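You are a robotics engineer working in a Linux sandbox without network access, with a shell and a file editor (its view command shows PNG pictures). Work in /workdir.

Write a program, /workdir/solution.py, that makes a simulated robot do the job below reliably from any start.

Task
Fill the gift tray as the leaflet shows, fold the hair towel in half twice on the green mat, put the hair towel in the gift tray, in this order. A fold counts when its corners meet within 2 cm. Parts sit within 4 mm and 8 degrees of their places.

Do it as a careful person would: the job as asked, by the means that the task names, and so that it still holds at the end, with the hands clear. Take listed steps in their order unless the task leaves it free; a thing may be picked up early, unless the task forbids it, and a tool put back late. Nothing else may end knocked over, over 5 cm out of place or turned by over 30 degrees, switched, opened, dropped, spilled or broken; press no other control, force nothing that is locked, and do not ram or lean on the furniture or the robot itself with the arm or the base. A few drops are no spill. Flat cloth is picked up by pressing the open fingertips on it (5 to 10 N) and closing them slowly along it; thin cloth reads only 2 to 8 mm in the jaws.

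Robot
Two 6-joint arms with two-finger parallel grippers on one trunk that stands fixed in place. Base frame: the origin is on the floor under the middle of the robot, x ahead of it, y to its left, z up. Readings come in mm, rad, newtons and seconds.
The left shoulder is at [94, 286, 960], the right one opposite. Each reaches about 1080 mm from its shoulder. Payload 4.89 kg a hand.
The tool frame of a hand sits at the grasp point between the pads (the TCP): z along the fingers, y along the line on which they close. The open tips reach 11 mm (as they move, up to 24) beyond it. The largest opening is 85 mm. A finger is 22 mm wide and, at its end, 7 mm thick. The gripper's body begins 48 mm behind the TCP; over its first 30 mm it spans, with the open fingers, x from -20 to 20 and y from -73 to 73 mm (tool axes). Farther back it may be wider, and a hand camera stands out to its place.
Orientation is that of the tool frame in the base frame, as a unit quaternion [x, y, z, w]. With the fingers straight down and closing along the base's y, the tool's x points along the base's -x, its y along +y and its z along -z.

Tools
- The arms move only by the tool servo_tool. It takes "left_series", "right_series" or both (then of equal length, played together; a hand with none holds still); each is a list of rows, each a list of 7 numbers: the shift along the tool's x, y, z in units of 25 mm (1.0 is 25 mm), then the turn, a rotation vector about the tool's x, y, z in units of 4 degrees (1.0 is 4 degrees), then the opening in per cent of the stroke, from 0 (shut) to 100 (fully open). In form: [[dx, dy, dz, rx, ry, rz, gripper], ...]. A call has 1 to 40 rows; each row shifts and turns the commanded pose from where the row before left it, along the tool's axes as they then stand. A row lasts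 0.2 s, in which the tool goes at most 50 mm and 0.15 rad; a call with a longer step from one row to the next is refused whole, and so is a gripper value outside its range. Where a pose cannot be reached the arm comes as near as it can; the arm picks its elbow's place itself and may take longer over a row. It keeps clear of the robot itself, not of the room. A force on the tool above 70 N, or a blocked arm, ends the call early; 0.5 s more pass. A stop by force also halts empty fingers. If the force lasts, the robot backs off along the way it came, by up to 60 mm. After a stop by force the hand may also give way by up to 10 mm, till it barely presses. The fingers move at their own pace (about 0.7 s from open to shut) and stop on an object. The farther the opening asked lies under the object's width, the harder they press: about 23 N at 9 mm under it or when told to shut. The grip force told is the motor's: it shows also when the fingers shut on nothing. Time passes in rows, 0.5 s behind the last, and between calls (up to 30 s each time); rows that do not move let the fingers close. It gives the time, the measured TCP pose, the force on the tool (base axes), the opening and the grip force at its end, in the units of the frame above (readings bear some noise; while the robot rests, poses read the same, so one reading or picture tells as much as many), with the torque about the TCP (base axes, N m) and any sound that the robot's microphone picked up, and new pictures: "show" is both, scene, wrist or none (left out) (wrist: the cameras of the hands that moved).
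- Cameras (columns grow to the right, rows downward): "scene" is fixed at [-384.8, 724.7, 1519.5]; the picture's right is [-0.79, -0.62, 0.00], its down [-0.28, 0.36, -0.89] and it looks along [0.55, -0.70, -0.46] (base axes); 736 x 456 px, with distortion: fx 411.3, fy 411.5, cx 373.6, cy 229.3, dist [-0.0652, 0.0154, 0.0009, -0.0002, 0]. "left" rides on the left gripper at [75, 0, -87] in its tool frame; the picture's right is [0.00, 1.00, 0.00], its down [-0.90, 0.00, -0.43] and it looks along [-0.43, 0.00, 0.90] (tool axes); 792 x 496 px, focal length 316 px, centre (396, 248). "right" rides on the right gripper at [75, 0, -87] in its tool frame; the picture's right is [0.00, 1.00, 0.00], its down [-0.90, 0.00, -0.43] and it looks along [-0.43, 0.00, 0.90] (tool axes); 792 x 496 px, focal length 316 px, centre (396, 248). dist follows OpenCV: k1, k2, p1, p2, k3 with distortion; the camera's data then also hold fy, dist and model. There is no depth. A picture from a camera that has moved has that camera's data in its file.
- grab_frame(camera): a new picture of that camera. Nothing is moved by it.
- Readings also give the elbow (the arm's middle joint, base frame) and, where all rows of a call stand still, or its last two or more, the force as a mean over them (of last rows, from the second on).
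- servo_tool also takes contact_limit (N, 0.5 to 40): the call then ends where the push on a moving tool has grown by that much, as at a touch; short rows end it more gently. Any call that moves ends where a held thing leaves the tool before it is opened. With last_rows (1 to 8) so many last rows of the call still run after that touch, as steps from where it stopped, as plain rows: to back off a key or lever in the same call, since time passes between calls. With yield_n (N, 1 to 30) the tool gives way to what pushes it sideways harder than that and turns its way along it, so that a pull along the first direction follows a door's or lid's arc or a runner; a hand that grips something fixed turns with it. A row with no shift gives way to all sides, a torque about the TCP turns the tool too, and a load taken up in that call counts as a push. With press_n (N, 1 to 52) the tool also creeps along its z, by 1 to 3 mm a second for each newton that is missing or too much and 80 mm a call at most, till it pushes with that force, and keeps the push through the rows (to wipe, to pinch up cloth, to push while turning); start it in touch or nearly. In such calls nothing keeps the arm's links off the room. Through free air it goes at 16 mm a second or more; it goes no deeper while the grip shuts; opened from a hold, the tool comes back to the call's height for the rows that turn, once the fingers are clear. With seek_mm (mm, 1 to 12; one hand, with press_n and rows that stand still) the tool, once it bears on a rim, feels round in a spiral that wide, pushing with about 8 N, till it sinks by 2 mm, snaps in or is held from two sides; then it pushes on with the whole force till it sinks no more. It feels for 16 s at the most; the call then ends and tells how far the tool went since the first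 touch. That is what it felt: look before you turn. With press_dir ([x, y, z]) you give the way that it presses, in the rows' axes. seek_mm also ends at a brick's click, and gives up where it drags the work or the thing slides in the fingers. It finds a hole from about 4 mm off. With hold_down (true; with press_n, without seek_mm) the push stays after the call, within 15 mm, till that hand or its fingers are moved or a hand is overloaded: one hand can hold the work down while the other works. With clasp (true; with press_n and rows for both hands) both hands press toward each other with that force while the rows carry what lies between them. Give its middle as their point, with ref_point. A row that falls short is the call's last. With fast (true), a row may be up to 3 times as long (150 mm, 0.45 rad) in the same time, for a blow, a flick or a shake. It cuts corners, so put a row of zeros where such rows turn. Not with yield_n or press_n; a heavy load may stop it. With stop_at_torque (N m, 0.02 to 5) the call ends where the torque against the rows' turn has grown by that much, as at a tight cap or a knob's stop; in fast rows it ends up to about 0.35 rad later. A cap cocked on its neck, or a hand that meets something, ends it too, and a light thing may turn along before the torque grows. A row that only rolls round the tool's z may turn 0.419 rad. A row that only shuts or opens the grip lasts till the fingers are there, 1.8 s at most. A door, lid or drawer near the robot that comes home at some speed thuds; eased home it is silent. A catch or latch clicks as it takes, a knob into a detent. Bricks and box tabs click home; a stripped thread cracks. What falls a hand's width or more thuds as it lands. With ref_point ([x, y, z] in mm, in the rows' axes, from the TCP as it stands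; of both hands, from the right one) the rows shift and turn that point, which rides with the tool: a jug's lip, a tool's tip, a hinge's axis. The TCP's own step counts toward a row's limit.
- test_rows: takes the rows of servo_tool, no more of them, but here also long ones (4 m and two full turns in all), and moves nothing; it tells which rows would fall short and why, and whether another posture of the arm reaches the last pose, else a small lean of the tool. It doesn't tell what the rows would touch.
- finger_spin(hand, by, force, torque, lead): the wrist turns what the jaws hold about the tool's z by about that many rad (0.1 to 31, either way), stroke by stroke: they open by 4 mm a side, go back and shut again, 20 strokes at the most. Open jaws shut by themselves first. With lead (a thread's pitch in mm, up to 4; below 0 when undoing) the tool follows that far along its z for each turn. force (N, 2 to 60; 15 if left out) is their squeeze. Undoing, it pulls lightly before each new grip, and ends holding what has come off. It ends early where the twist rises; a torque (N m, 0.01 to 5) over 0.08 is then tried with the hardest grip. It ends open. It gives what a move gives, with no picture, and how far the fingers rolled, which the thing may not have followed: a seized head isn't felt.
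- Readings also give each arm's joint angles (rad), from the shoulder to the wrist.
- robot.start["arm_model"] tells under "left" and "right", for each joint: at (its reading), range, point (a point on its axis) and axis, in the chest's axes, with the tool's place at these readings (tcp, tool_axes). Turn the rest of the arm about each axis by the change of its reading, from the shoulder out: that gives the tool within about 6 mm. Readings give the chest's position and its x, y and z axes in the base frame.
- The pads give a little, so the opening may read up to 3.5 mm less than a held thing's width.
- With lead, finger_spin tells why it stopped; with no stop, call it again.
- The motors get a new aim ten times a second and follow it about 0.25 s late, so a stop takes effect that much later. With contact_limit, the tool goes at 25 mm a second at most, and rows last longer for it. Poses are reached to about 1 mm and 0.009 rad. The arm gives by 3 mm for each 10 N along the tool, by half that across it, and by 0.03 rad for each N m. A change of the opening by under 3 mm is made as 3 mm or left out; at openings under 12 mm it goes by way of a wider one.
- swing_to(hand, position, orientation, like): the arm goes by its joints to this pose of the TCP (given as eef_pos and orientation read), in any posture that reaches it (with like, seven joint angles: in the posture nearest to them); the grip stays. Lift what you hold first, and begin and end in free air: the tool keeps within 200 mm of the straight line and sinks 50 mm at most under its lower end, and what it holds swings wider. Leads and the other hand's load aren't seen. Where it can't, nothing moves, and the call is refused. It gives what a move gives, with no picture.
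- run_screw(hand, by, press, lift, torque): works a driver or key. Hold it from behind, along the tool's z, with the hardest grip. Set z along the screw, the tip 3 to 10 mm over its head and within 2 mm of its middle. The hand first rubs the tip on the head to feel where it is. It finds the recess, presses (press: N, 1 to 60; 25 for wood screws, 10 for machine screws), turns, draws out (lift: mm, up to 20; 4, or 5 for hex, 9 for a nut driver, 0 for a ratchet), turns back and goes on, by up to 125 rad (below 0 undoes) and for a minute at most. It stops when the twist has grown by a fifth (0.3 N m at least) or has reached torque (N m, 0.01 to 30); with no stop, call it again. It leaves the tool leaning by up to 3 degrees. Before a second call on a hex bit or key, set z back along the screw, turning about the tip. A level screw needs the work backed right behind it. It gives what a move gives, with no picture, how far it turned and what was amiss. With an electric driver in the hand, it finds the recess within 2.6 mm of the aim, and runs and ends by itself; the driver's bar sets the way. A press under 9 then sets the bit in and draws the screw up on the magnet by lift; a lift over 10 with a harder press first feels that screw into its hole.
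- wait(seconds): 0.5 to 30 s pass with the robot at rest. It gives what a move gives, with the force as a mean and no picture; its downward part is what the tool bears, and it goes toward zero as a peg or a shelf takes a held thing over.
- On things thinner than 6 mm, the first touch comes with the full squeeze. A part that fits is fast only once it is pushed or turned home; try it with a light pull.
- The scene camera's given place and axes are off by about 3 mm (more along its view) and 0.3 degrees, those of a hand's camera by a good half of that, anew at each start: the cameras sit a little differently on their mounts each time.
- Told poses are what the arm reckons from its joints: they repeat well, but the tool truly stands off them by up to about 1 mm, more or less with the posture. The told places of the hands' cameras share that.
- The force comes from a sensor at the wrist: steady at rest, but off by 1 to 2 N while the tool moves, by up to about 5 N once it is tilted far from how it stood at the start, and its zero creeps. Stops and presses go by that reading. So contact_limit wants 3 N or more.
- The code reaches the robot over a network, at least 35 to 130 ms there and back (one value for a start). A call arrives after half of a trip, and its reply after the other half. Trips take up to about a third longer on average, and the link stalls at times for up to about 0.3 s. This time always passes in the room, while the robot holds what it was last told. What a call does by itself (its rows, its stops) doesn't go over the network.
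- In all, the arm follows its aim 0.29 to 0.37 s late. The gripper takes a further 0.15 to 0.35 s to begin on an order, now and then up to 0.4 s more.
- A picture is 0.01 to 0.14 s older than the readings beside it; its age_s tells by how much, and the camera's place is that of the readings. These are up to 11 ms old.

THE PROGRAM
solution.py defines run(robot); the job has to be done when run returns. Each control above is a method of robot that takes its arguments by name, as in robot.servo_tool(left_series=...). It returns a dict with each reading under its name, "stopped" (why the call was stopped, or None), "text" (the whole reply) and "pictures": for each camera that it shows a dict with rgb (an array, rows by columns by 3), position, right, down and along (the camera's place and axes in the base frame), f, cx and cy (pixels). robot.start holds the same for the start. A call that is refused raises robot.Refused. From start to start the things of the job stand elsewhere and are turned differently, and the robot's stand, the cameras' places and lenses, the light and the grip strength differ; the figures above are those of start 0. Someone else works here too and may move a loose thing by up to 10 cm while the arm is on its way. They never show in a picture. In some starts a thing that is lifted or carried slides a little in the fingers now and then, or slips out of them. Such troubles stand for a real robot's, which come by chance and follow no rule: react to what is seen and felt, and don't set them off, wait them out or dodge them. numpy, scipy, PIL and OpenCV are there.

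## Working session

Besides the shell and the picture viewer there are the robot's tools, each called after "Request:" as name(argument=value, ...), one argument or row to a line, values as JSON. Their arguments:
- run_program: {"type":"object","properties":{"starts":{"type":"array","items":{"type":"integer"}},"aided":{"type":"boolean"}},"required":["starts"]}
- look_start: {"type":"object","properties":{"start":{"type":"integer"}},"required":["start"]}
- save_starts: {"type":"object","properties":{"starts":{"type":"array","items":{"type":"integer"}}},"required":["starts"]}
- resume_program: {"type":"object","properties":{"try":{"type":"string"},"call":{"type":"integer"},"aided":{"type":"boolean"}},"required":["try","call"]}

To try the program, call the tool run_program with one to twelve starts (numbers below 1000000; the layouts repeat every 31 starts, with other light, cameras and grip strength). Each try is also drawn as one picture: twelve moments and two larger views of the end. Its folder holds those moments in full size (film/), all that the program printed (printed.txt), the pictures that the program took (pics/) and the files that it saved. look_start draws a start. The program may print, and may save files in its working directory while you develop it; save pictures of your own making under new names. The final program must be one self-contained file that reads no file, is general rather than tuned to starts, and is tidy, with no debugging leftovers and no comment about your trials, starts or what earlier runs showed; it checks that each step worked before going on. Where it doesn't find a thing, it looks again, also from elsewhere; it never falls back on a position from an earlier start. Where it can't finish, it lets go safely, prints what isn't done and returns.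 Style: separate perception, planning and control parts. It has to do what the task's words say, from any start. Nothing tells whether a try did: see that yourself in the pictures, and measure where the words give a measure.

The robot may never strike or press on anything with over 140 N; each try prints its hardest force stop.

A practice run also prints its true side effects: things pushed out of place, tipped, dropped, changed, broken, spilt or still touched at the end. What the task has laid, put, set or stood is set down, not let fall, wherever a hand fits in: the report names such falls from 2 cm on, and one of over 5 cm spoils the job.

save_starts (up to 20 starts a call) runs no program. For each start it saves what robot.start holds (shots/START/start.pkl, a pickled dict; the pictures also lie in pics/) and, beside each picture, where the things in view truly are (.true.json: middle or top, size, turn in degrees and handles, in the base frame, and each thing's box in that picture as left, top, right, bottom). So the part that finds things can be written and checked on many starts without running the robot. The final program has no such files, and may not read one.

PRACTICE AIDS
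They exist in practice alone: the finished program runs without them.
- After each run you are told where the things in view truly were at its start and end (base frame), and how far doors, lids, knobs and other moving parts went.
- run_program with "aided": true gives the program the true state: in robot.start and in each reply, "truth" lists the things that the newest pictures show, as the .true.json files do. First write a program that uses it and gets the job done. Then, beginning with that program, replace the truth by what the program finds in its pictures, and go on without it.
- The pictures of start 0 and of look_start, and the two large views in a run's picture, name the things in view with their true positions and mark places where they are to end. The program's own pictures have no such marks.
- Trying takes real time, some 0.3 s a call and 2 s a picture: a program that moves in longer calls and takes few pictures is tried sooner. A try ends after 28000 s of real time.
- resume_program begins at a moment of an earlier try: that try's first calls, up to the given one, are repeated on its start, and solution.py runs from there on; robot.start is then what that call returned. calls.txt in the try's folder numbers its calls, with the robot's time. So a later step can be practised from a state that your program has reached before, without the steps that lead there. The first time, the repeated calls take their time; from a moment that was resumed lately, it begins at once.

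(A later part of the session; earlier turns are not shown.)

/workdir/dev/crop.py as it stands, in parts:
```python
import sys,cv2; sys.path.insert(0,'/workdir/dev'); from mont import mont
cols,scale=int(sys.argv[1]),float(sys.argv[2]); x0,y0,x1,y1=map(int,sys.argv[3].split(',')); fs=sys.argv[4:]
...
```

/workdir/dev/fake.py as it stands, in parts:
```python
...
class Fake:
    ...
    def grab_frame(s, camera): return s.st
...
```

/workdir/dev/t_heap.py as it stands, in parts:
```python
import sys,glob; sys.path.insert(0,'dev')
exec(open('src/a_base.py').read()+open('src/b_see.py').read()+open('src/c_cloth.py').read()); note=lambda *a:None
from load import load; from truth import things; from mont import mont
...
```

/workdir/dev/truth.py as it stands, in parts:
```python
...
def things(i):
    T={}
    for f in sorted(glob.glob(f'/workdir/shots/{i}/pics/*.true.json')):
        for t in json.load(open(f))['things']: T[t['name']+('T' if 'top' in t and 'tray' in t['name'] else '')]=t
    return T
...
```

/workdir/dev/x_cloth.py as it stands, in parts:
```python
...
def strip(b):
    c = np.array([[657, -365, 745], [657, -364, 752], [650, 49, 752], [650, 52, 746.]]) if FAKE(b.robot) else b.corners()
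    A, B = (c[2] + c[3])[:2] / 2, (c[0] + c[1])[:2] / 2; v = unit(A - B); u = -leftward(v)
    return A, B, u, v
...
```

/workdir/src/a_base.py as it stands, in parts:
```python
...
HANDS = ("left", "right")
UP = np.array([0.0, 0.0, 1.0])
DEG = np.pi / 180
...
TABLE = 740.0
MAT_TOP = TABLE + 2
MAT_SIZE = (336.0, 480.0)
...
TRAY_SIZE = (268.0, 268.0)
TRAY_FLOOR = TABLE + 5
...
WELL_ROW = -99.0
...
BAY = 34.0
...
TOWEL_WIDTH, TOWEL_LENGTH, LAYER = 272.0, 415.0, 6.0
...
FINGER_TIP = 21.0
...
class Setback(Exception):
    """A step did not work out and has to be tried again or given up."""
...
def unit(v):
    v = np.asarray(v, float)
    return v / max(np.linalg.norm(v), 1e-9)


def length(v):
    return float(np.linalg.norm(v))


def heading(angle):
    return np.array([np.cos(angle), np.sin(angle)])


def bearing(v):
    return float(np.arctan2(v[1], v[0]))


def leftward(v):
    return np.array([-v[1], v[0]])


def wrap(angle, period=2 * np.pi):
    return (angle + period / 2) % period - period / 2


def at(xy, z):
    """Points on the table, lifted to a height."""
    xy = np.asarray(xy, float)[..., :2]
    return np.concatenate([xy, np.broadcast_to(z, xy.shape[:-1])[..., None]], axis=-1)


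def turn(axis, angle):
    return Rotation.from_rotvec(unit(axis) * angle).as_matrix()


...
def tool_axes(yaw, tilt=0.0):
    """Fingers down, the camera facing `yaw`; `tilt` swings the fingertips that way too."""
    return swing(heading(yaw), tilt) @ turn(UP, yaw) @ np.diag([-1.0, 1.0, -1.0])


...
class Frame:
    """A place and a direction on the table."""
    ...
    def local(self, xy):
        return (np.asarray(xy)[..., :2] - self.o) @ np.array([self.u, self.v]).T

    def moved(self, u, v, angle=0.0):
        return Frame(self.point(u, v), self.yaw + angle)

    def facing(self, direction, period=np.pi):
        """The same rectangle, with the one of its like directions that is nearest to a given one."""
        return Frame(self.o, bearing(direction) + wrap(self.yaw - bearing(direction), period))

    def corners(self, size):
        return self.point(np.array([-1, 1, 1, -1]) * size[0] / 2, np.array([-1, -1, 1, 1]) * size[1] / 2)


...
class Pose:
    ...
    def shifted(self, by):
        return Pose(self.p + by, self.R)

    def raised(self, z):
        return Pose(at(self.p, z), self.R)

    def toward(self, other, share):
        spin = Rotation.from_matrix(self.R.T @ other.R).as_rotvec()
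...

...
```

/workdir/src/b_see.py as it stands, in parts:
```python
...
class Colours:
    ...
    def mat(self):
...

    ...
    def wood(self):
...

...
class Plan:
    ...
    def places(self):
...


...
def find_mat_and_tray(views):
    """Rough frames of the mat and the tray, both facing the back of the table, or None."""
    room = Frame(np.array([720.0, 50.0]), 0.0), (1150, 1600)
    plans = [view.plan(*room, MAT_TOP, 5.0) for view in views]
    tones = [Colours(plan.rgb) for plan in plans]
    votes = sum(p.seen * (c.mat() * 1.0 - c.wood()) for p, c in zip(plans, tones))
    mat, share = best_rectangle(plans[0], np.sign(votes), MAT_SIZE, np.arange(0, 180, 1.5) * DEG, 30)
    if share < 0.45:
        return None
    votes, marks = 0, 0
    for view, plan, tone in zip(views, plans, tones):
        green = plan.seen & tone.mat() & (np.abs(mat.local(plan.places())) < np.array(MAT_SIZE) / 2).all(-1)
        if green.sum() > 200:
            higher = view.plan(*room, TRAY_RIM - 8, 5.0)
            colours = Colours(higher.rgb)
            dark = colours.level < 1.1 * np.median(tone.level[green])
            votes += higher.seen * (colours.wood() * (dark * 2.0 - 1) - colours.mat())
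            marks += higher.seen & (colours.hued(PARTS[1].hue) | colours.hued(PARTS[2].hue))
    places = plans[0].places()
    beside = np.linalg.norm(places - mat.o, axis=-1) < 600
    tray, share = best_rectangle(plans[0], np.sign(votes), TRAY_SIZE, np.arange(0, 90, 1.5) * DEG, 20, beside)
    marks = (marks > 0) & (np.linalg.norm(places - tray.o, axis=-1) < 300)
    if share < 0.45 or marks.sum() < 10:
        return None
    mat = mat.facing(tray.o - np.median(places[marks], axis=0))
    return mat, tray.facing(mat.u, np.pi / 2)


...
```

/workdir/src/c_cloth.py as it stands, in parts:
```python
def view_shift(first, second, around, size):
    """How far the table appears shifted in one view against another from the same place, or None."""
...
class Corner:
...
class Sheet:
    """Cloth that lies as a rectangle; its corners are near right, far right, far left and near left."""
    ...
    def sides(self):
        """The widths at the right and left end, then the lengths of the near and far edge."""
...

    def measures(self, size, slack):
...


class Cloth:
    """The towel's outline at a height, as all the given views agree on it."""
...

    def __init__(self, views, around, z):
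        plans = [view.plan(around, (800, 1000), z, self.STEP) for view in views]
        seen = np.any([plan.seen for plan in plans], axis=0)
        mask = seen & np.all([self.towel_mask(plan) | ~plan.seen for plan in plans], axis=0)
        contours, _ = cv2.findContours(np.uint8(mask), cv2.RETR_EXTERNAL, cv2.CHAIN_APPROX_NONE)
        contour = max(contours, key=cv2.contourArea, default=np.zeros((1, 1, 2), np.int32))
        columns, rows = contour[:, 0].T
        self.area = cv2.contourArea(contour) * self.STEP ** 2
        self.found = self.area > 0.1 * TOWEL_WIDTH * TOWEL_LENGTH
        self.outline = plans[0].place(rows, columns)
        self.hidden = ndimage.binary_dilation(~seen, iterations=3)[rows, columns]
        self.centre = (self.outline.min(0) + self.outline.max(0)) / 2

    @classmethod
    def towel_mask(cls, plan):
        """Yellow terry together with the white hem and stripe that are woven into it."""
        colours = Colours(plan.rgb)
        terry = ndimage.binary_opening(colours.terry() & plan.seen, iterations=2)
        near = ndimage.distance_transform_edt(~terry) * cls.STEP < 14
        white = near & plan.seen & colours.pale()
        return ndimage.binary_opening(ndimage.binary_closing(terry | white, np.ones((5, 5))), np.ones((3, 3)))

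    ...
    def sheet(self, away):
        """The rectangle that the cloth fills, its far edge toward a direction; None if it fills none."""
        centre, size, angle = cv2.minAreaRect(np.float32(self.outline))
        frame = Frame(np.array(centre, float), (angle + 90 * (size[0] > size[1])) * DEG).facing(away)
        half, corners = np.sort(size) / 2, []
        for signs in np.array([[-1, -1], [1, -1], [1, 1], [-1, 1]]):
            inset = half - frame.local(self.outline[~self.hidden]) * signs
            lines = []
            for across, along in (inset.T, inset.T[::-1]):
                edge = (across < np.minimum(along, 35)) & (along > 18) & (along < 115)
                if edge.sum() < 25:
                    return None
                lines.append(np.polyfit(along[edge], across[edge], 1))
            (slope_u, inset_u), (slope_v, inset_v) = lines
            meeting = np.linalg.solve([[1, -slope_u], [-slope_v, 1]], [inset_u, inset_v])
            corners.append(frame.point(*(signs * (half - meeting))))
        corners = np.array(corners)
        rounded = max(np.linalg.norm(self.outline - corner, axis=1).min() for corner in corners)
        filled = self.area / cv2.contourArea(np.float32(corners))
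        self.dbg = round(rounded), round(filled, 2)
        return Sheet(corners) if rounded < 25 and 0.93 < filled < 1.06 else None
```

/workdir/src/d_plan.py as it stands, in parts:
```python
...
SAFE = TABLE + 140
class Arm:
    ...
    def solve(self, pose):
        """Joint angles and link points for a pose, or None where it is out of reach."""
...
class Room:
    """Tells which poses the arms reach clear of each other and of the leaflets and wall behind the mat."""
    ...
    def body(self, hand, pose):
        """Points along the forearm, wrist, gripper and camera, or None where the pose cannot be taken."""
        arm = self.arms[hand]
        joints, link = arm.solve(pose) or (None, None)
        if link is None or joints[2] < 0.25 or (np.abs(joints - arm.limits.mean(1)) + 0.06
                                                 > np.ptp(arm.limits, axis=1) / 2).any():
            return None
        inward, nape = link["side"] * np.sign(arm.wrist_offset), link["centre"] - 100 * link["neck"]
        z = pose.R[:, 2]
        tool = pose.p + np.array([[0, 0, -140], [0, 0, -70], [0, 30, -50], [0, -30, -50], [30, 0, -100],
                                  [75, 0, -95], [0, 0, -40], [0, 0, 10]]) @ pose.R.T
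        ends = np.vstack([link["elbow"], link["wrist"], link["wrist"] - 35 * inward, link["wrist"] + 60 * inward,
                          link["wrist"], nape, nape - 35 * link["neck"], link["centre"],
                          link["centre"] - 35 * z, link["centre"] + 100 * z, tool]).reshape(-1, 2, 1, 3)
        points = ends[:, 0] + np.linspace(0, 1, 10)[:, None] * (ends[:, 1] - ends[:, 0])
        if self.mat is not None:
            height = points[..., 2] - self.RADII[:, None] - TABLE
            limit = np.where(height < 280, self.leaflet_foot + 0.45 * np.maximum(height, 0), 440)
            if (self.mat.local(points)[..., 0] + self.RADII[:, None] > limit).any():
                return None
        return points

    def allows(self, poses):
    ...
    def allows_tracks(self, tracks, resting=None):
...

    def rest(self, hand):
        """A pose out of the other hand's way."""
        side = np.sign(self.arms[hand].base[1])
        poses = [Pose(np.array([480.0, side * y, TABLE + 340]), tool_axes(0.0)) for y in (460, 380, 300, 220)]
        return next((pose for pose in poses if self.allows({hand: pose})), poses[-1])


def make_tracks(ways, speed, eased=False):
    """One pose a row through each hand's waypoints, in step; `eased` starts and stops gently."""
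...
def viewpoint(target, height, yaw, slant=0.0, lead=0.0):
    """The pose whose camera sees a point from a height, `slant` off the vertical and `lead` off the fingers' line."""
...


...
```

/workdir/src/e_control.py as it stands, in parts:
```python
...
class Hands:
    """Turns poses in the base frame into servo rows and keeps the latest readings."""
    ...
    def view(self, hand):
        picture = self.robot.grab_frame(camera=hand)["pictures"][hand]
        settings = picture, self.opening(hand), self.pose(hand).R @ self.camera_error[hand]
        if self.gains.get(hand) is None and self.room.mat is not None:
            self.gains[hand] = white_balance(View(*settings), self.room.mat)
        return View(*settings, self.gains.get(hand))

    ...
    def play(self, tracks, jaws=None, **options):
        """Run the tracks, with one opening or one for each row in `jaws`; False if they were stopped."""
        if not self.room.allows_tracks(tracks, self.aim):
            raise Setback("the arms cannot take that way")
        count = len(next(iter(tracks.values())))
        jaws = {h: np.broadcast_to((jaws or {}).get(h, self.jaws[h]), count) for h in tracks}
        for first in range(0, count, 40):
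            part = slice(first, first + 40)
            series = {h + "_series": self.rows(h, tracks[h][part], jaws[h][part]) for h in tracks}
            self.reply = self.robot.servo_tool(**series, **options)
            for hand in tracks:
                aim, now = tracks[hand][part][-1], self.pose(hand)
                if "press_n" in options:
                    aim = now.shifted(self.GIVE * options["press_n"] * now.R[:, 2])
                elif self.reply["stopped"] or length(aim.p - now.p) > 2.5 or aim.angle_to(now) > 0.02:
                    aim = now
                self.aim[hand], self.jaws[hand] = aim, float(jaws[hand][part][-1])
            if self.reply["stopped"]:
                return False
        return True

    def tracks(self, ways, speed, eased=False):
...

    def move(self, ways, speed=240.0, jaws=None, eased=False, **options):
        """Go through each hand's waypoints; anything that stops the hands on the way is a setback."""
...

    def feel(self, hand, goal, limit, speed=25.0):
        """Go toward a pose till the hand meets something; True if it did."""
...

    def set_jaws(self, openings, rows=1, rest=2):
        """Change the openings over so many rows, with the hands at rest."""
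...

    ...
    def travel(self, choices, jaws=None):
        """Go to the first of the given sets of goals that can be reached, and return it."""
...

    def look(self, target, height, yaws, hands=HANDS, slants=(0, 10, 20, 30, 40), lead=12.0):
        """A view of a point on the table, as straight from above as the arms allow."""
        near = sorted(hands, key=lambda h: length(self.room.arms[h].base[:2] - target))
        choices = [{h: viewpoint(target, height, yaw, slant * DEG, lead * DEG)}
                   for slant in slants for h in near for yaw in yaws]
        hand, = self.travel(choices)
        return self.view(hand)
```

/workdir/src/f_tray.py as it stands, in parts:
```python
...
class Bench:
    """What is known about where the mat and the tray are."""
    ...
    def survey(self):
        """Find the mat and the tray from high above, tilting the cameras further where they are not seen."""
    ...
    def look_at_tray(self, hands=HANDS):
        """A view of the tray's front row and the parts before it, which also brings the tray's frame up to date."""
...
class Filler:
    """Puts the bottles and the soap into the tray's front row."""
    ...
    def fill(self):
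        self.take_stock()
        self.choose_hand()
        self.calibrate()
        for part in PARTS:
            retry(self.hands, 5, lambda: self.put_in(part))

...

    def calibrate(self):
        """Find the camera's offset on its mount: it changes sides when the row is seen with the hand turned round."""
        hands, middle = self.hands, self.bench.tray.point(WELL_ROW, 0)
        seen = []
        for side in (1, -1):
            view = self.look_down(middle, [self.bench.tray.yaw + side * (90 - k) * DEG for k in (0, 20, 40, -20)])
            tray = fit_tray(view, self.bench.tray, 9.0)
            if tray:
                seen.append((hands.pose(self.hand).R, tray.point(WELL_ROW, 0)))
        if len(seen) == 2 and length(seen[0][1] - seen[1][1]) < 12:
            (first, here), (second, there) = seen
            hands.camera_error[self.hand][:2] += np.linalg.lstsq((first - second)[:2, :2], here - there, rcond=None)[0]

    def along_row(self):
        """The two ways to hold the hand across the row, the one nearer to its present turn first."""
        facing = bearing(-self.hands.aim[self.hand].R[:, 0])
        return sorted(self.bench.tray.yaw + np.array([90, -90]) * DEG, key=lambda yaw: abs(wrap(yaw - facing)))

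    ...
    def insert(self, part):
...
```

View /workdir/view/a.png

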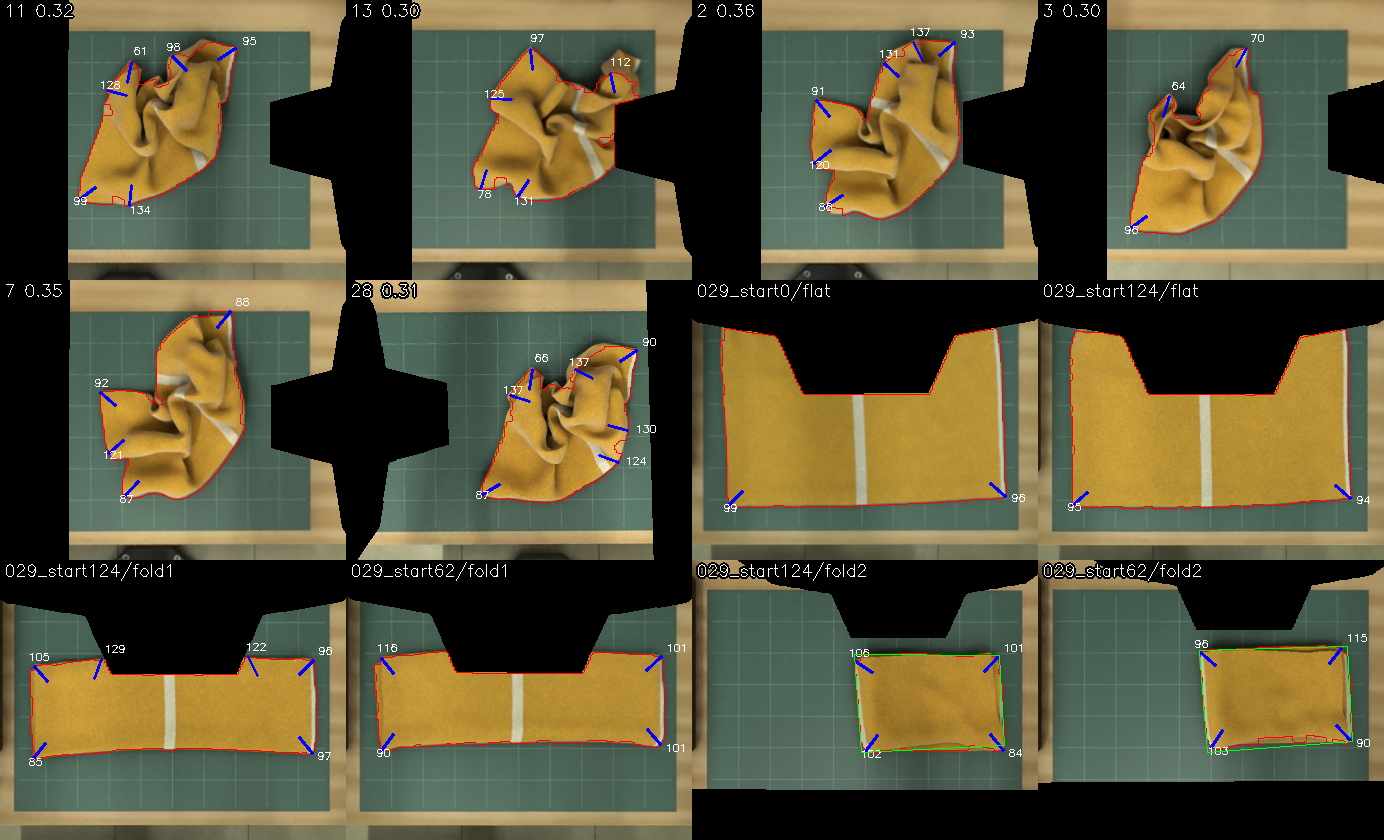

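```bash
cd /workdir && python3 - <<'E'
import sys; sys.path.insert(0,'/workdir/dev'); from sub import sub
C='c_cloth.py'
sub(C,'''    def __init__(self, views, around, z):
        plans = [view.plan(around, (800, 1000), z, self.STEP) for view in views]
        seen = np.any([plan.seen for plan in plans], axis=0)
        mask = seen & np.all([self.towel_mask(plan) | ~plan.seen for plan in plans], axis=0)
''','''    def __init__(self, views, mat, z):
        plans = [view.plan(mat.moved(0, 100), (800, 1100), z, self.STEP) for view in views]
        on_mat = mat.holds(plans[0].places(), np.array(MAT_SIZE) - 24)
        seen = np.any([plan.seen for plan in plans], axis=0)
        mask = seen & np.all([self.towel_mask(plan, on_mat) | ~plan.seen for plan in plans], axis=0)
''')
sub(C,'''    def towel_mask(cls, plan):''','''    def towel_mask(cls, plan, on_mat):''')
sub(C,'''        terry = ndimage.binary_opening(colours.terry() & plan.seen, iterations=2)
''','''        terry = colours.terry() | (on_mat & colours.wood() & (colours.yellow > 0.35))
        terry = ndimage.binary_opening(terry & plan.seen, iterations=2)
''')
sub(C,'''        filled = self.area / cv2.contourArea(np.float32(corners))
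        self.dbg = round(rounded), round(filled, 2)
        return Sheet(corners) if rounded < 25 and 0.93 < filled < 1.06 else None
''','''        astray = max(abs(cv2.pointPolygonTest(np.float32(corners), point, True))
                     for point in self.outline[~self.hidden][::4].tolist())
        self.dbg = round(rounded), round(astray)
        return Sheet(corners) if rounded < 25 and astray < 24 else None
''')
sub('a_base.py','''    def corners(self, size):
        return self.point(np.array([-1, 1, 1, -1]) * size[0] / 2, np.array([-1, -1, 1, 1]) * size[1] / 2)
''','''    def holds(self, xy, size):
        return (np.abs(self.local(xy)) < np.array(size) / 2).all(-1)

    def corners(self, size):
        return self.point(np.array([-1, 1, 1, -1]) * size[0] / 2, np.array([-1, -1, 1, 1]) * size[1] / 2)
''')
sub('a_base.py','''UP = np.array''','''SIDE = {"left": 1, "right": -1}
UP = np.array''')
sub('b_see.py',"(np.abs(mat.local(plan.places())) < np.array(MAT_SIZE) / 2).all(-1)","mat.holds(plan.places(), MAT_SIZE)")
D='d_plan.py'
sub(D,'''        if self.mat is not None:
''','''        if tool[5, 2] < TABLE + 62:
            return None
        if self.mat is not None:
''')
sub(D,"        side = np.sign(self.arms[hand].base[1])\n        poses = [Pose(np.array([480.0, side * y,","        poses = [Pose(np.array([480.0, SIDE[hand] * y,")
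E2='e_control.py'
sub(E2,'''        picture = self.robot.grab_frame(camera=hand)["pictures"][hand]
        settings = picture, self.opening(hand),''','''        self.reply = self.robot.grab_frame(camera=hand)
        self.aim[hand] = self.pose(hand)
        settings = self.reply["pictures"][hand], self.opening(hand),''')
sub(E2,'''aim = now.shifted(self.GIVE * options["press_n"] * now.R[:, 2])''','''aim = now.shifted(-self.GIVE * options["press_n"] * UP)''')
sub(E2,'''    def look(self, target, height, yaws, hands=HANDS, slants=(0, 10, 20, 30, 40), lead=12.0):
        """A view of a point on the table, as straight from above as the arms allow."""
        near = sorted(hands, key=lambda h: length(self.room.arms[h].base[:2] - target))
        choices = [{h: viewpoint(target, height, yaw, slant * DEG, lead * DEG)}
                   for slant in slants for h in near for yaw in yaws]
        hand, = self.travel(choices)
        return self.view(hand)
''','''    def look(self, target, height, yaws, hands=HANDS, slants=(0, 10, 20, 30, 40), lead=12.0, jaws=None):
        """A view of a point on the table, as straight from above as the arms allow."""
        choices = [{h: viewpoint(target, height, yaw, slant * DEG, lead * DEG)}
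                   for slant in slants for h in self.room.nearest(target, hands) for yaw in yaws]
        hand, = self.travel(choices, jaws)
        return self.view(hand)

    def calibrate(self, hand, spot, height):
        """Find the camera's offset on its mount: it changes sides when the hand turns round under it."""
        ahead = bearing(spot - self.room.arms[hand].base[:2])
        views, axes = [], []
        for side in (1, -1):
            yaws = ahead + side * np.array([90, 70, 110]) * DEG
            views.append(self.look(spot, height, yaws, [hand], slants=[0], lead=0.0))
            axes.append(self.pose(hand).R[:2, :2])
        shift = view_shift(*views, Frame(spot, ahead), 0.4 * height)
        if shift is not None:
            self.camera_error[hand][:2] += np.linalg.solve(axes[0] - axes[1], shift)

    def pinch(self, hand, opening, lean=(0.0, 0.0)):
        """Press the open fingers on the cloth and shut them, the one on the side of `lean` staying in place."""
        start = self.aim[hand]
        self.feel(hand, start.raised(MAT_TOP + finger_depth(start.R, opening) - 6), 4)
        start, jaws = self.aim[hand], np.r_[np.linspace(opening, 0, 9)[1:], 0, 0]
        shut = opening - np.maximum(np.r_[opening, jaws[:-1]], 10)
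        self.play({hand: [start.shifted(at(lean, 0.0) * gone / 2) for gone in shut]}, {hand: jaws},
                  press_n=7, press_dir=[float(v) for v in -start.R[2]])
        if not self.holds_cloth(hand):
            raise Setback("the fingers did not get hold of the towel")

    def holds_cloth(self, hand):
        return self.jaws[hand] == 0 and self.opening(hand) > 1.5
''')
sub(D,'''    def rest(self, hand):''','''    def nearest(self, xy, hands=HANDS):
        return sorted(hands, key=lambda h: length(self.arms[h].base[:2] - xy))

    def rest(self, hand):''')
F='f_tray.py'
s=open('src/'+F).read(); a=s.index('    def calibrate(self):'); b=s.index('    def along_row'); open('src/'+F,'w').write(s[:a]+s[b:])
sub(F,"        self.calibrate()\n","        self.hands.calibrate(self.hand, self.bench.tray.point(WELL_ROW, 0), self.LOOK_HEIGHT)\n")
E
cat > src/d_plan2.py <<'E'
PINCH = 47.0


def finger_depth(axes, opening):
    """How far the lowest corner of the fingertips is under the grasp point."""
    return float(np.abs(axes[2]) @ [11, opening / 2 + 7, FINGER_TIP])


def work_place(mat):
    """Where the towel is to lie open: on the mat, with its length across the robot and near its middle."""
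    square = mat if abs(wrap(mat.yaw)) < 55 * DEG else mat.facing([1.0, 0.0], np.pi / 2)
    slack = np.abs(square.local(mat.corners(MAT_SIZE))).max(0) - np.array([TOWEL_WIDTH, TOWEL_LENGTH]) / 2
    place = square.moved(*np.clip(square.local([800.0, 0.0]), *np.outer([-0.7, 0.7], np.maximum(slack, 0))))
    return Frame(place.o + mat.u * 10 * (slack.min() < 0), place.yaw)


def corner_pairs(tips, place, just_held):
    """Pairs of the outline's tips for the left and right hand, those likeliest to span a long edge first."""
    def doubt(pair):
        left, right = pair
        span = length(left.tip - right.tip)
        blunt = sum(max(corner.angle / DEG - 105, 0) for corner in pair)
        again = all(any(length(corner.tip - xy) < 65 for xy in just_held) for corner in pair)
        turned_over = leftward(unit(right.tip - left.tip)) @ (left.outward + right.outward) < 0
        return abs(span - TOWEL_LENGTH) + 2.5 * blunt + 200 * again + 20 * turned_over

    tips = sorted(tips, key=lambda corner: -place.local(corner.tip)[1])
    return sorted((pair for pair in itertools.combinations(tips, 2) if length(pair[0].tip - pair[1].tip) > 150), key=doubt)


def corner_grips(room, hand, corner):
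    """Reachable poses for pinching a corner, the best first: upright and shutting along its middle line."""
    spot, yaw = corner.tip - 30 * corner.outward, bearing(corner.outward) - SIDE[hand] * np.pi / 2
    turns = itertools.product(range(-160, 181, 20), (0, 15, -15, 28, -28, 40, -40, -48))
    for twist, tilt in sorted(turns, key=lambda t: abs(t[0]) + 1.5 * abs(t[1])):
        axes = tool_axes(yaw + twist * DEG, tilt * DEG)
        grip = Pose(at(spot, MAT_TOP + finger_depth(axes, PINCH)), axes)
        if room.allows({hand: grip}) and room.allows({hand: grip.raised(SAFE)}):
            yield grip


def held_edge(place, profile, half, tilts):
    """Both hands' waypoints for a held edge that passes through places (u, height) over the work place."""
    return {h: [Pose(at(place.point(u, SIDE[h] * half), TABLE + height),
                     tool_axes(place.yaw - SIDE[h] * 45 * DEG, tilts[h] * DEG)) for u, height in profile]
            for h in HANDS}


def laying_profile(place, tray):
    """Places (u, height) of the held edge: hanging, drawn back, and then trailing the cloth on to the mat."""
    over_tray = tray.holds(place.point(-228, np.linspace(-200, 200, 9)), np.array(TRAY_SIZE) + 20).any()
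    return [(-60, 345), (-175 if over_tray else -228, 290), (-148, 263), (-88, 225), (97, 50), (115, 35)]


def lengthwise_fold(sheet, tilt):
    """Grips at the middles of both short edges, and the ways that lift that line and lay it down toward the robot."""
    frame, grips, lifts, lays = sheet.frame, {}, {}, {}
    for hand, end in zip(HANDS, (sheet.corners[2:], sheet.corners[:2])):
        spot = end.mean(0) - SIDE[hand] * 18 * frame.v + 2 * frame.u
        square = tool_axes(frame.yaw - SIDE[hand] * np.pi / 2, tilt * DEG)

        def pose(u, height, roll, skew=0.0):
            axes = turn(at(frame.v, 0.0), -roll * DEG) @ turn(UP, skew * TUNE['skew'] * DEG) @ square
            return Pose(at(spot + u * frame.u, TABLE + height), axes)

        grips[hand] = pose(0, 30, 0, 1.0)
        lifts[hand] = [pose(0, 120, 14, 0.45), pose(70, 172, 25)]
        lays[hand] = [pose(20, 145, 30), pose(-20, 110, 38), pose(-85, 45, 48), pose(-105, 26.5, 50)]
    return grips, lifts, lays


def crosswise_fold(strip, back, tilt):
    """The grip near the strip's left end, and the arc that carries that end over to the right one."""
    left, right = strip.corners[2], strip.corners[1]
    frame = Frame(left, bearing(left - right) - np.pi / 2)
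    axes = tool_axes(frame.yaw + back * np.pi, (-1) ** back * tilt * DEG)
    grip = Pose(at(frame.point(-34, -TUNE['reach']), TABLE + 32), axes)
    end = Pose(at(right - 34 * frame.u + TUNE['short'] * frame.v, TABLE + 44), turn(at(frame.u, 0.0), 45 * DEG) @ axes)
    angles = np.linspace(0, np.pi, 13)[1:]
    return grip, [grip.toward(end, (1 - np.cos(a)) / 2).shifted(130 * np.sin(a) * UP) for a in angles]


def spatula(yaw, roll, tilt=0.0):
    """Fingers that shut along a heading and point back along it by `roll`, so that one lies under the other."""
    return turn(at(heading(yaw - np.pi / 2), 0.0), -roll * DEG) @ tool_axes(yaw - np.pi / 2, tilt * DEG)


def towing(spine, tray, tilt):
    """Ways that tow the folded towel by its spine: up to the tray's side, over its wall, and down in the bay."""
    gate = tray.point(BAY, -185)
    bend = abs(wrap(tray.yaw - spine.yaw))
    handles = [spine.o, spine.point(0, 20 + 70 * bend), gate - 90 * tray.v + (15 + 30 * bend) * tray.u, gate]
    approach, tail, cross, z = [], spine.point(0, -120), TUNE['cross'], TUNE['z']
    for share in np.linspace(0, 1, 11)[1:]:
        head = np.array([(1 - share) ** 3, 3 * share * (1 - share) ** 2, 3 * share ** 2 * (1 - share), share ** 3]) @ handles
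        tail = head - 120 * unit(head - tail)
        rise = max(0.0, 2 * share - 1)
        approach.append(Pose(at(head, TABLE + 50 + (z - 50) * rise),
                             spatula(bearing(head - tail), 45 + (cross - 45) * rise, tilt * share)))
    along = tray.yaw + np.pi / 2
    over = [Pose(at(tray.point(BAY, v), TABLE + z), spatula(along, cross, tilt)) for v in (-100, 100)]
    return approach, over, [Pose(at(tray.point(BAY, 88), TRAY_FLOOR + 38), spatula(along, 35))]


E
cat > src/g_towel.py <<'E'
class Folder:
    """Spreads the towel, folds it twice and tows it into the tray, going by what it looks like after each step."""

    LOOK_HEIGHT = 400.0
    OPEN = (TOWEL_WIDTH, TOWEL_LENGTH), (13, 22)
    STRIP = (TOWEL_WIDTH / 2 + 5, TOWEL_LENGTH + 5), (12, 22)
    PACKET = (TOWEL_WIDTH / 2 + 7, TOWEL_LENGTH / 2 + 9), (14, 14)

    def __init__(self, hands, bench):
        self.hands, self.bench, self.room = hands, bench, hands.room
        self.place = work_place(bench.mat)
        self.watcher = self.room.nearest(self.place.o)[0]
        self.expected = bench.mat.o
        self.just_held = []

    def calibrate(self):
        corners = self.bench.mat.corners(np.array(MAT_SIZE) - 120)
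        spot = min(corners, key=lambda xy: length(xy - self.room.arms[self.watcher].base[:2]))
        self.hands.calibrate(self.watcher, spot, self.LOOK_HEIGHT)

    def inspect(self, layers=1):
        """The towel's outline, from more than one place where a first view does not hold all of it."""
        views, target = [], self.expected
        yaws = self.place.yaw + np.array([0, 30, -30, 90, -90]) * DEG
        for attempt in range(4):
            views.append(self.hands.look(target, self.LOOK_HEIGHT + 30 * attempt, yaws, [self.watcher],
                                         jaws=dict.fromkeys(HANDS, 0.0)))
            cloth = Cloth(views, self.bench.mat, MAT_TOP + layers * LAYER / 2 + 1)
            if cloth.found and cloth.hidden.mean() < 0.01:
                break
            target = cloth.outline[cloth.hidden].mean(0) if cloth.found else self.bench.mat.point(0, 150 * (-1) ** attempt)
        if not cloth.found:
            raise Setback("the towel is not to be seen")
        self.expected = cloth.centre
        return cloth

    def step(self):
        """Do what the towel's present shape calls for; True once it has been taken to the tray."""
        cloth = self.inspect()
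        sheet = cloth.sheet(self.place.u)
        note_cloth(self, cloth, sheet)
        packet = sheet and sheet.measures(*self.PACKET)
        if packet:
            self.stow(sheet)
        elif sheet and sheet.measures(*self.STRIP):
            self.fold_crosswise(sheet)
        elif sheet and sheet.measures(*self.OPEN):
            self.fold_lengthwise(sheet)
        else:
            self.open_out(cloth)
        return packet

    def can(self, *legs):
        """Whether the arms can go through these sets of ways one after the other."""
        ways = {h: [pose for leg in legs for pose in leg[h]] for h in legs[0]}
        resting = {h: self.room.rest(h) for h in HANDS}
        return self.room.allows_tracks(make_tracks(ways, 240.0), resting)

    def take(self, grips, height, lean=(0.0, 0.0)):
        """Pinch the cloth at each grip, feeling for it from a height above the mat."""
        self.hands.travel([{h: grip.shifted(height * UP) for h, grip in grips.items()}], dict.fromkeys(grips, PINCH))
        for hand in grips:
            self.hands.pinch(hand, PINCH, lean)

    def plan_opening(self, cloth):
        """Grips on two corners and the hands' tilts with which the edge between them can be laid down."""
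        profile = laying_profile(self.place, self.bench.tray)
        tilts = {h: next((t for t in (20, 30, 10, 0, 36) if all(
            self.can({h: held_edge(self.place, profile, half, dict.fromkeys(HANDS, t))[h]}) for half in (150, 195))), 20)
                 for h in HANDS}
        for pair in corner_pairs(cloth.tips(), self.place, self.just_held)[:6]:
            options = [list(itertools.islice(corner_grips(self.room, h, corner), 6)) for h, corner in zip(HANDS, pair)]
            for left, right in itertools.product(*options):
                grips, half = {"left": left, "right": right}, min(length(left.p - right.p) / 2, 165)
                lift = {h: [grip, grip.raised(SAFE)] for h, grip in grips.items()}
                if self.room.allows(grips) and self.can(lift, held_edge(self.place, profile[:1], half, tilts)):
                    return grips, half, profile, tilts
        raise Setback("no two corners of the towel can be reached")

    def open_out(self, cloth):
        """Lift the towel by two corners, stretch the cloth between them and trail it on to the mat."""
        hands = self.hands
        grips, half, profile, tilts = self.plan_opening(cloth)
        self.take(grips, 50)
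        note_held(self, 'open')
        hands.move({h: [grip.raised(TABLE + 110)] for h, grip in grips.items()}, 150)
        hands.move(held_edge(self.place, profile[:1], half, tilts), 150, eased=True)
        hands.play(hands.tracks(held_edge(self.place, profile[:1], 197, tilts), 12), contact_limit=3.5)
        half = min(length(hands.pose("left").p - hands.pose("right").p) / 2 - 2, 195)
        note_held(self, f'half {half:.0f}')
        hands.move(held_edge(self.place, profile[1:2], half, tilts), 150, eased=True)
        hands.move(held_edge(self.place, profile[2:], half, tilts), 130, eased=True)
        self.just_held = [hands.aim[h].p[:2] for h in HANDS]
        self.expected = self.place.o
        hands.set_jaws(dict.fromkeys(HANDS, 30), rest=1)

    def fold_lengthwise(self, sheet):
        """Lift the towel by its long middle line, so that the halves hang together, and lay them down."""
        hands, away = self.hands, sheet.frame.u
        plans = (lengthwise_fold(sheet, tilt) for tilt in (8, 0, -8, 16))
        plan = next((p for p in plans if self.can({h: [grip] for h, grip in p[0].items()}, *p[1:])), None)
        if plan is None:
            raise Setback("the open towel is out of reach")
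        grips, lifts, lays = plan
        self.take(grips, 12)
        note_held(self, 'f1')
        hands.move(lifts, 120, eased=True)
        hands.move(lays, 120, eased=True)
        hands.set_jaws(dict.fromkeys(HANDS, 16), rest=1)
        hands.move({h: [hands.aim[h].shifted(at(-35 * away, 12)), hands.aim[h].shifted(at(-45 * away, 80))]
                    for h in HANDS}, 100)
        self.expected = sheet.frame.point(-37, 0)

    def fold_crosswise(self, strip):
        """Carry the left end of the strip over to the right one and let its flap fall forward."""
        hands, onward = self.hands, -strip.frame.v
        for tilt, back, hand in itertools.product((0, 12, 24, 34), (0, 1), self.room.nearest(strip.frame.o)):
            grip, arc = crosswise_fold(strip, back, tilt)
            if self.can({hand: [grip.raised(SAFE), grip, *arc, arc[-1].shifted(at(40 * onward, 60))]}):
                break
        else:
            raise Setback("the folded towel is out of reach")
        self.take({hand: grip}, 14, onward)
        note_held(self, f'f2 {hand[0]}{tilt}')
        hands.move({hand: arc}, 130, eased=True)
        end = hands.aim[hand]
        hands.play({hand: [end.shifted(rise * UP) for rise in (0, 3, 6, 6)]}, {hand: [20, 30, 30, 30]})
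        hands.move({hand: [end.shifted(at(40 * onward, 14)), end.shifted(at(40 * onward, 66))]}, 100)
        self.expected = strip.frame.point(0, -TOWEL_LENGTH / 4)

    def stow(self, packet):
        """Take the folded towel by its spine and tow it over the tray's wall into the bay."""
        hands, opening = self.hands, 42.0
        spine = Frame(packet.corners[2:].mean(0), packet.frame.yaw)
        self.bench.look_at_tray()
        axes = spatula(spine.yaw + np.pi / 2, 45)
        ready = Pose(at(spine.point(0, TUNE['gap']), MAT_TOP + (opening / 2 + 7 + FINGER_TIP) * np.sqrt(0.5) + 8), axes)
        for tilt, hand in itertools.product((0, 10, 20), HANDS):
            ways = towing(spine, self.bench.tray, tilt)
            if self.can({hand: [ready.raised(SAFE), ready, *itertools.chain(*ways)]}):
                break
        else:
            raise Setback("the towel cannot be taken to the tray")
        hands.travel([{hand: ready}], {hand: opening})
        hands.feel(hand, ready.shifted(-16 * UP), 3, 20)
        hands.move({hand: [hands.aim[hand].shifted(at(-28 * spine.v, 1))]}, 60)
        jaws = np.r_[np.linspace(opening, 0, 7)[1:], 0, 0, 0]
        shut = opening - np.maximum(np.r_[opening, jaws[:-1]], 12)
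        hands.play({hand: [hands.aim[hand].shifted(at(-0.354 * gone * spine.v, -0.27 * gone)) for gone in shut]}, {hand: jaws})
        note_held(self, f'spine {hand[0]}{tilt}')
        if hands.opening(hand) < 4:
            raise Setback("the fingers did not get hold of the folded towel")
        for way, speed in zip(ways, (100, 100, 60)):
            hands.move({hand: way}, speed, eased=True)
            note_rel(self, hand)
        end, along = hands.aim[hand], self.bench.tray.v
        hands.play({hand: [end.shifted(rise * UP) for rise in (0, 2, 4, 4)]}, {hand: [20, 24, 24, 24]})
        hands.move({hand: [end.shifted(at(15 * along, 30)), end.shifted(at(25 * along, 94))]}, 100)
        self.expected = self.bench.tray.point(BAY, 0)

    def lay_back(self):
        """After a setback: trail what is still held on to the mat, let go and rise."""
        hands = self.hands
        for hand in HANDS:
            if hands.holds_cloth(hand) and hands.aim[hand].p[2] > TABLE + 60:
                spot = self.place.point(60, SIDE[hand] * 100)
                hands.move({hand: [Pose(at(spot, TABLE + 45), tool_axes(self.place.yaw - SIDE[hand] * 45 * DEG, 20 * DEG))]}, 130)
            if hands.aim[hand].p[2] < SAFE:
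                hands.set_jaws({hand: 35})
                hands.move({hand: [hands.aim[hand].raised(SAFE)]}, 100)
        self.expected = self.place.o


E
cat > dev/note.py <<'E'
TUNE = dict(skew=18, reach=36, short=52, gap=20, cross=0, z=95)
LOG = []
def note(*a): print(*a)
def truth_corners(f):
    t = [t for t in f.hands.reply.get('truth') or [] if 'towel' in t['name']]
    return np.array(t[0]['own_corners']) if t else None
def rel(c, frame):
    q = frame.local(c); return q, round(max(length(a - b) for a in q for b in q))
def note_cloth(f, cloth, sheet):
    c = truth_corners(f); s = f"t{f.hands.reply['time']:.0f} a{cloth.area / 272 / 415:.2f} {getattr(cloth, 'dbg', '')} {sheet.sides.round().astype(int).tolist() if sheet else ''}"
    if c is not None and sheet:
        q, S = rel(c, sheet.frame); k = sheet.frame.local(sheet.corners)
        if sheet.sides[2] < 300: q = q[np.argsort(c[:, 2])]; s += f' S{S} {(q - k[1]).round().astype(int).tolist()}'
        elif sheet.sides[0] < 200: q = q[np.argsort(c[:, 2] + 100 * (q[:, 1] > 0))]; s += f' {(q - k[[1, 1, 2, 2]]).round().astype(int).tolist()}'
        else: s += f' {[(q[np.linalg.norm(q - p, axis=1).argmin()] - p).round().astype(int).tolist() for p in k]}'
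    print(s.replace(', ', ','))
def note_held(f, tag): print(' ', tag, [f.hands.opening(h) for h in HANDS if f.hands.jaws[h] == 0 and f.hands.opening(h) > 0.5], end=';')
def note_rel(f, hand): pass
E
cat > dev/x2.py <<'E'
def run(robot):
    hands = Hands(robot, Room(robot.start)); bench = Bench(hands); bench.survey()
    if FILL:
        try: Filler(hands, bench).fill()
        except Setback as e: print('GAVE UP', e)
    f = Folder(hands, bench); f.calibrate()
    for k in range(STEPS):
        try:
            if f.step(): break
        except Setback as e:
            print('SETBACK', str(e)[:90]); f.lay_back()
    cloth = f.inspect(); note_cloth(f, cloth, cloth.sheet(bench.tray.u))
E
echo "FILL, STEPS = False, 8" > dev/cfg.py; bash dev/b.sh dev/cfg.py dev/x2.py; cat dev/fake.py
```

```text
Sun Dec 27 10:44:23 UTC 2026
"""dry run without physics: python3 dev/fake.py START"""
import sys, pickle, json, runpy, numpy as np
from scipy.spatial.transform import Rotation as Rot
class Fake:
    class Refused(Exception): pass
    def __init__(s, i):
        s.start = pickle.load(open(f'shots/{i}/start.pkl', 'rb'))
        s.start['truth'] = json.load(open(f'shots/{i}/pics/000_right.true.json'))['things']; s.st = dict(s.start); s.fake = True
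    def servo_tool(s, **k):
        s.st = dict(s.st)
        for h in ('left', 'right'):
            if h + '_series' not in k: continue
            p = np.array(s.st[h + '_eef_pos'], float); R = Rot.from_quat(s.st[h + '_orientation'])
            rows = k[h + '_series']; assert len(rows) <= 40
            for r in rows:
                assert np.linalg.norm(r[:3]) <= 2.001 and np.linalg.norm(r[3:6]) * 4 <= 8.6, r
                p = p + R.apply(np.array(r[:3]) * 25); R = R * Rot.from_rotvec(np.array(r[3:6]) * 4, degrees=True)
            s.st[h + '_eef_pos'] = p; s.st[h + '_orientation'] = R.as_quat(); s.st[h + '_opening'] = max(4, rows[-1][6] * .85)
        s.st['time'] = round(s.st['time'] + len(rows) * .2 + .9, 1)
        return s.st
    def grab_frame(s, camera): return s.st
    def wait(s, seconds): return s.st
if __name__ == '__main__':
    run = runpy.run_path('solution.py')['run']
    for i in sys.argv[1:]:
        f = Fake(int(i.split(":")[0]))
        if ":" in i: f.k = int(i.split(":")[1])
        run(f)
```

```bash
cd /workdir && cat > dev/dry.py <<'E'
"""towel steps on a fake robot, ideal shapes, all layouts"""
import sys,time; sys.path.insert(0,'dev')
from fake import Fake; from truth import things
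exec(open('solution.py').read())
Fake.grab_frame=lambda s,camera: {**s.st,'pictures':s.start['pictures']}
Hands.view=lambda s,h:None; view_shift=lambda *a:None; Bench.look_at_tray=lambda s,*a:None
Hands.feel=lambda s,h,g,l,speed=25: s.move({h:[g.shifted(5*UP)]})
log=[]; note_held=lambda f,t:log.append(t)
_look=Hands.look
def look(s,*a,**k):
    _look(s,*a,**k); h=(k.get('hands') or a[3])[0]; log.append(f"L{h[0]}{np.degrees(np.arccos(-s.aim[h].R[2,2])):.0f}")
Hands.look=look
class C:
    def __init__(s,c): s.c=c
    def tips(s): m=s.c.mean(0); return [Corner(p,unit(p-m),1.5) for p in s.c]
done=set()
for i in map(int,sys.argv[1:]) if sys.argv[1:] else range(31):
    T=things(i); m=T.get('green mat') or dict(top=[855,175],yaw=0); M=Frame(np.array(m['top'][:2],float),m['yaw']*DEG+np.pi/2)
    r=Fake(i); hands=Hands(r,Room(r.start)); b=Bench(hands); b.mat=hands.room.mat=M; b.tray=M.moved(55,390); f=Folder(hands,b); W=f.place; log.clear(); t=time.time()
    full=(*M.o,M.yaw) not in done; done.add((*M.o,M.yaw))
    def see(xy): hands.look(xy,400,W.yaw+np.array([0,30,-30,90,-90])*DEG,[f.watcher])
    steps=[lambda:see(M.o),lambda:f.open_out(C(np.array(T['hair towel']['own_corners'])[1:,:2]))]
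    if full: steps=[f.calibrate]+steps+[lambda:see(W.o),lambda:f.open_out(C(np.array([W.point(130,205),W.point(130,-205),W.point(-110,90),W.point(-110,-90)]))),lambda:see(W.o),
        lambda:f.open_out(C(W.corners((272,415)))),lambda:f.fold_lengthwise(Sheet(W.corners((272,415)))),lambda:see(W.point(-37,0)),
        lambda:f.fold_crosswise(Sheet(W.moved(-25,0).corners((140,420)))),lambda:f.stow(Sheet(W.moved(-25,-100).corners((140,215))))]
    bad=False
    for k,s in enumerate(steps):
        try: s()
        except Setback as e: log.append(f'<<{k} {e}>>'); bad=True
    if full or bad: print(i,M.o,round(M.yaw/DEG),W.o.round(),' '.join(x for x in log if x[:4] not in('open','half','f1')),f'{time.time()-t:.0f}s')
E
python3 dev/dry.py
```

```text
0 [ 775. -155.] 0 [ 797. -132.] Lrnan Lrnan Lr12 Lr12 Lr12 Lr12 f2 r0 spine l0 1s
1 [ 825. -205.] 0 [ 803. -182.] Lr0 Lr0 Lr12 Lr12 Lr12 Lr12 f2 r0 spine l20 1s
3 [855. 175.] 90 [800. 185.] Ll0 Ll0 Ll12 <<2 the arms cannot take that way>> Ll12 <<4 the arms cannot take that way>> Ll12 <<6 the arms cannot take that way>> <<7 the open towel is out of reach>> Ll12 <<9 the folded towel is out of reach>> <<10 the towel cannot be taken to the tray>> 1s
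4 [ 825. -105.] 0 [803. -82.] Lr0 Lr0 Lr12 Lr12 Lr12 Lr12 f2 r12 spine l10 1s
5 [825.  -5.] 0 [803.   0.] Lrnan Lrnan Lr12 Lr12 Lr12 Lr12 f2 r24 spine l0 1s
7 [ 775. -105.] 0 [797. -82.] Lr0 Lr0 Lr12 Lr12 Lr12 Lr12 <<9 no way to get there>> spine l0 1s
8 [775.  -5.] 0 [797.   0.] Ll0 Ll0 Ll12 Ll12 Ll12 Ll12 f2 r24 spine l0 1s
9 [775. -55.] 0 [797. -32.] Lr0 Lr0 Lr12 Lr12 Lr12 Lr12 f2 r12 spine l0 1s
12 [825. -55.] 0 [803. -32.] Lr0 Lr0 Lr12 Lr12 Lr12 Lr12 f2 r12 spine l10 1s
14 [775.  45.] 0 [797.  22.] Ll0 Ll0 Ll12 Ll12 Ll12 Ll12 f2 r24 spine l0 1s
17 [855.  75.] 90 [800.  85.] <<0 no way to get there>> Ll28 <<2 the arms cannot take that way>> Ll12 <<4 the arms cannot take that way>> Ll12 <<6 the arms cannot take that way>> <<7 the open towel is out of reach>> Ll12 <<9 the folded towel is out of reach>> <<10 the towel cannot be taken to the tray>> 4s
18 [855.  75.] 90 [800.  85.] Ll8 <<1 the arms cannot take that way>> 0s
20 [ 799. -269.] 45 [ 799. -237.] Lr0 Lr0 Lr12 <<2 the arms cannot take that way>> Lr12 <<4 the arms cannot take that way>> Lr12 <<6 the arms cannot take that way>> <<7 no way to get there>> Lr12 <<9 the arms cannot take that way>> spine l0 1s
24 [855.  75.] 90 [800.  85.] <<0 no way to get there>> <<1 no way to get there>> 0s
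28 [825.  95.] 0 [803.  72.] Ll0 Ll0 Ll12 Ll12 Ll12 Ll12 <<9 the folded towel is out of reach>> spine l0 <<10 the arms cannot take that way>> 1s/workdir/dev/dry.py:11: RuntimeWarning: invalid value encountered in arccos
  _look(s,*a,**k); h=(k.get('hands') or a[3])[0]; log.append(f"L{h[0]}{np.degrees(np.arccos(-s.aim[h].R[2,2])):.0f}")
```

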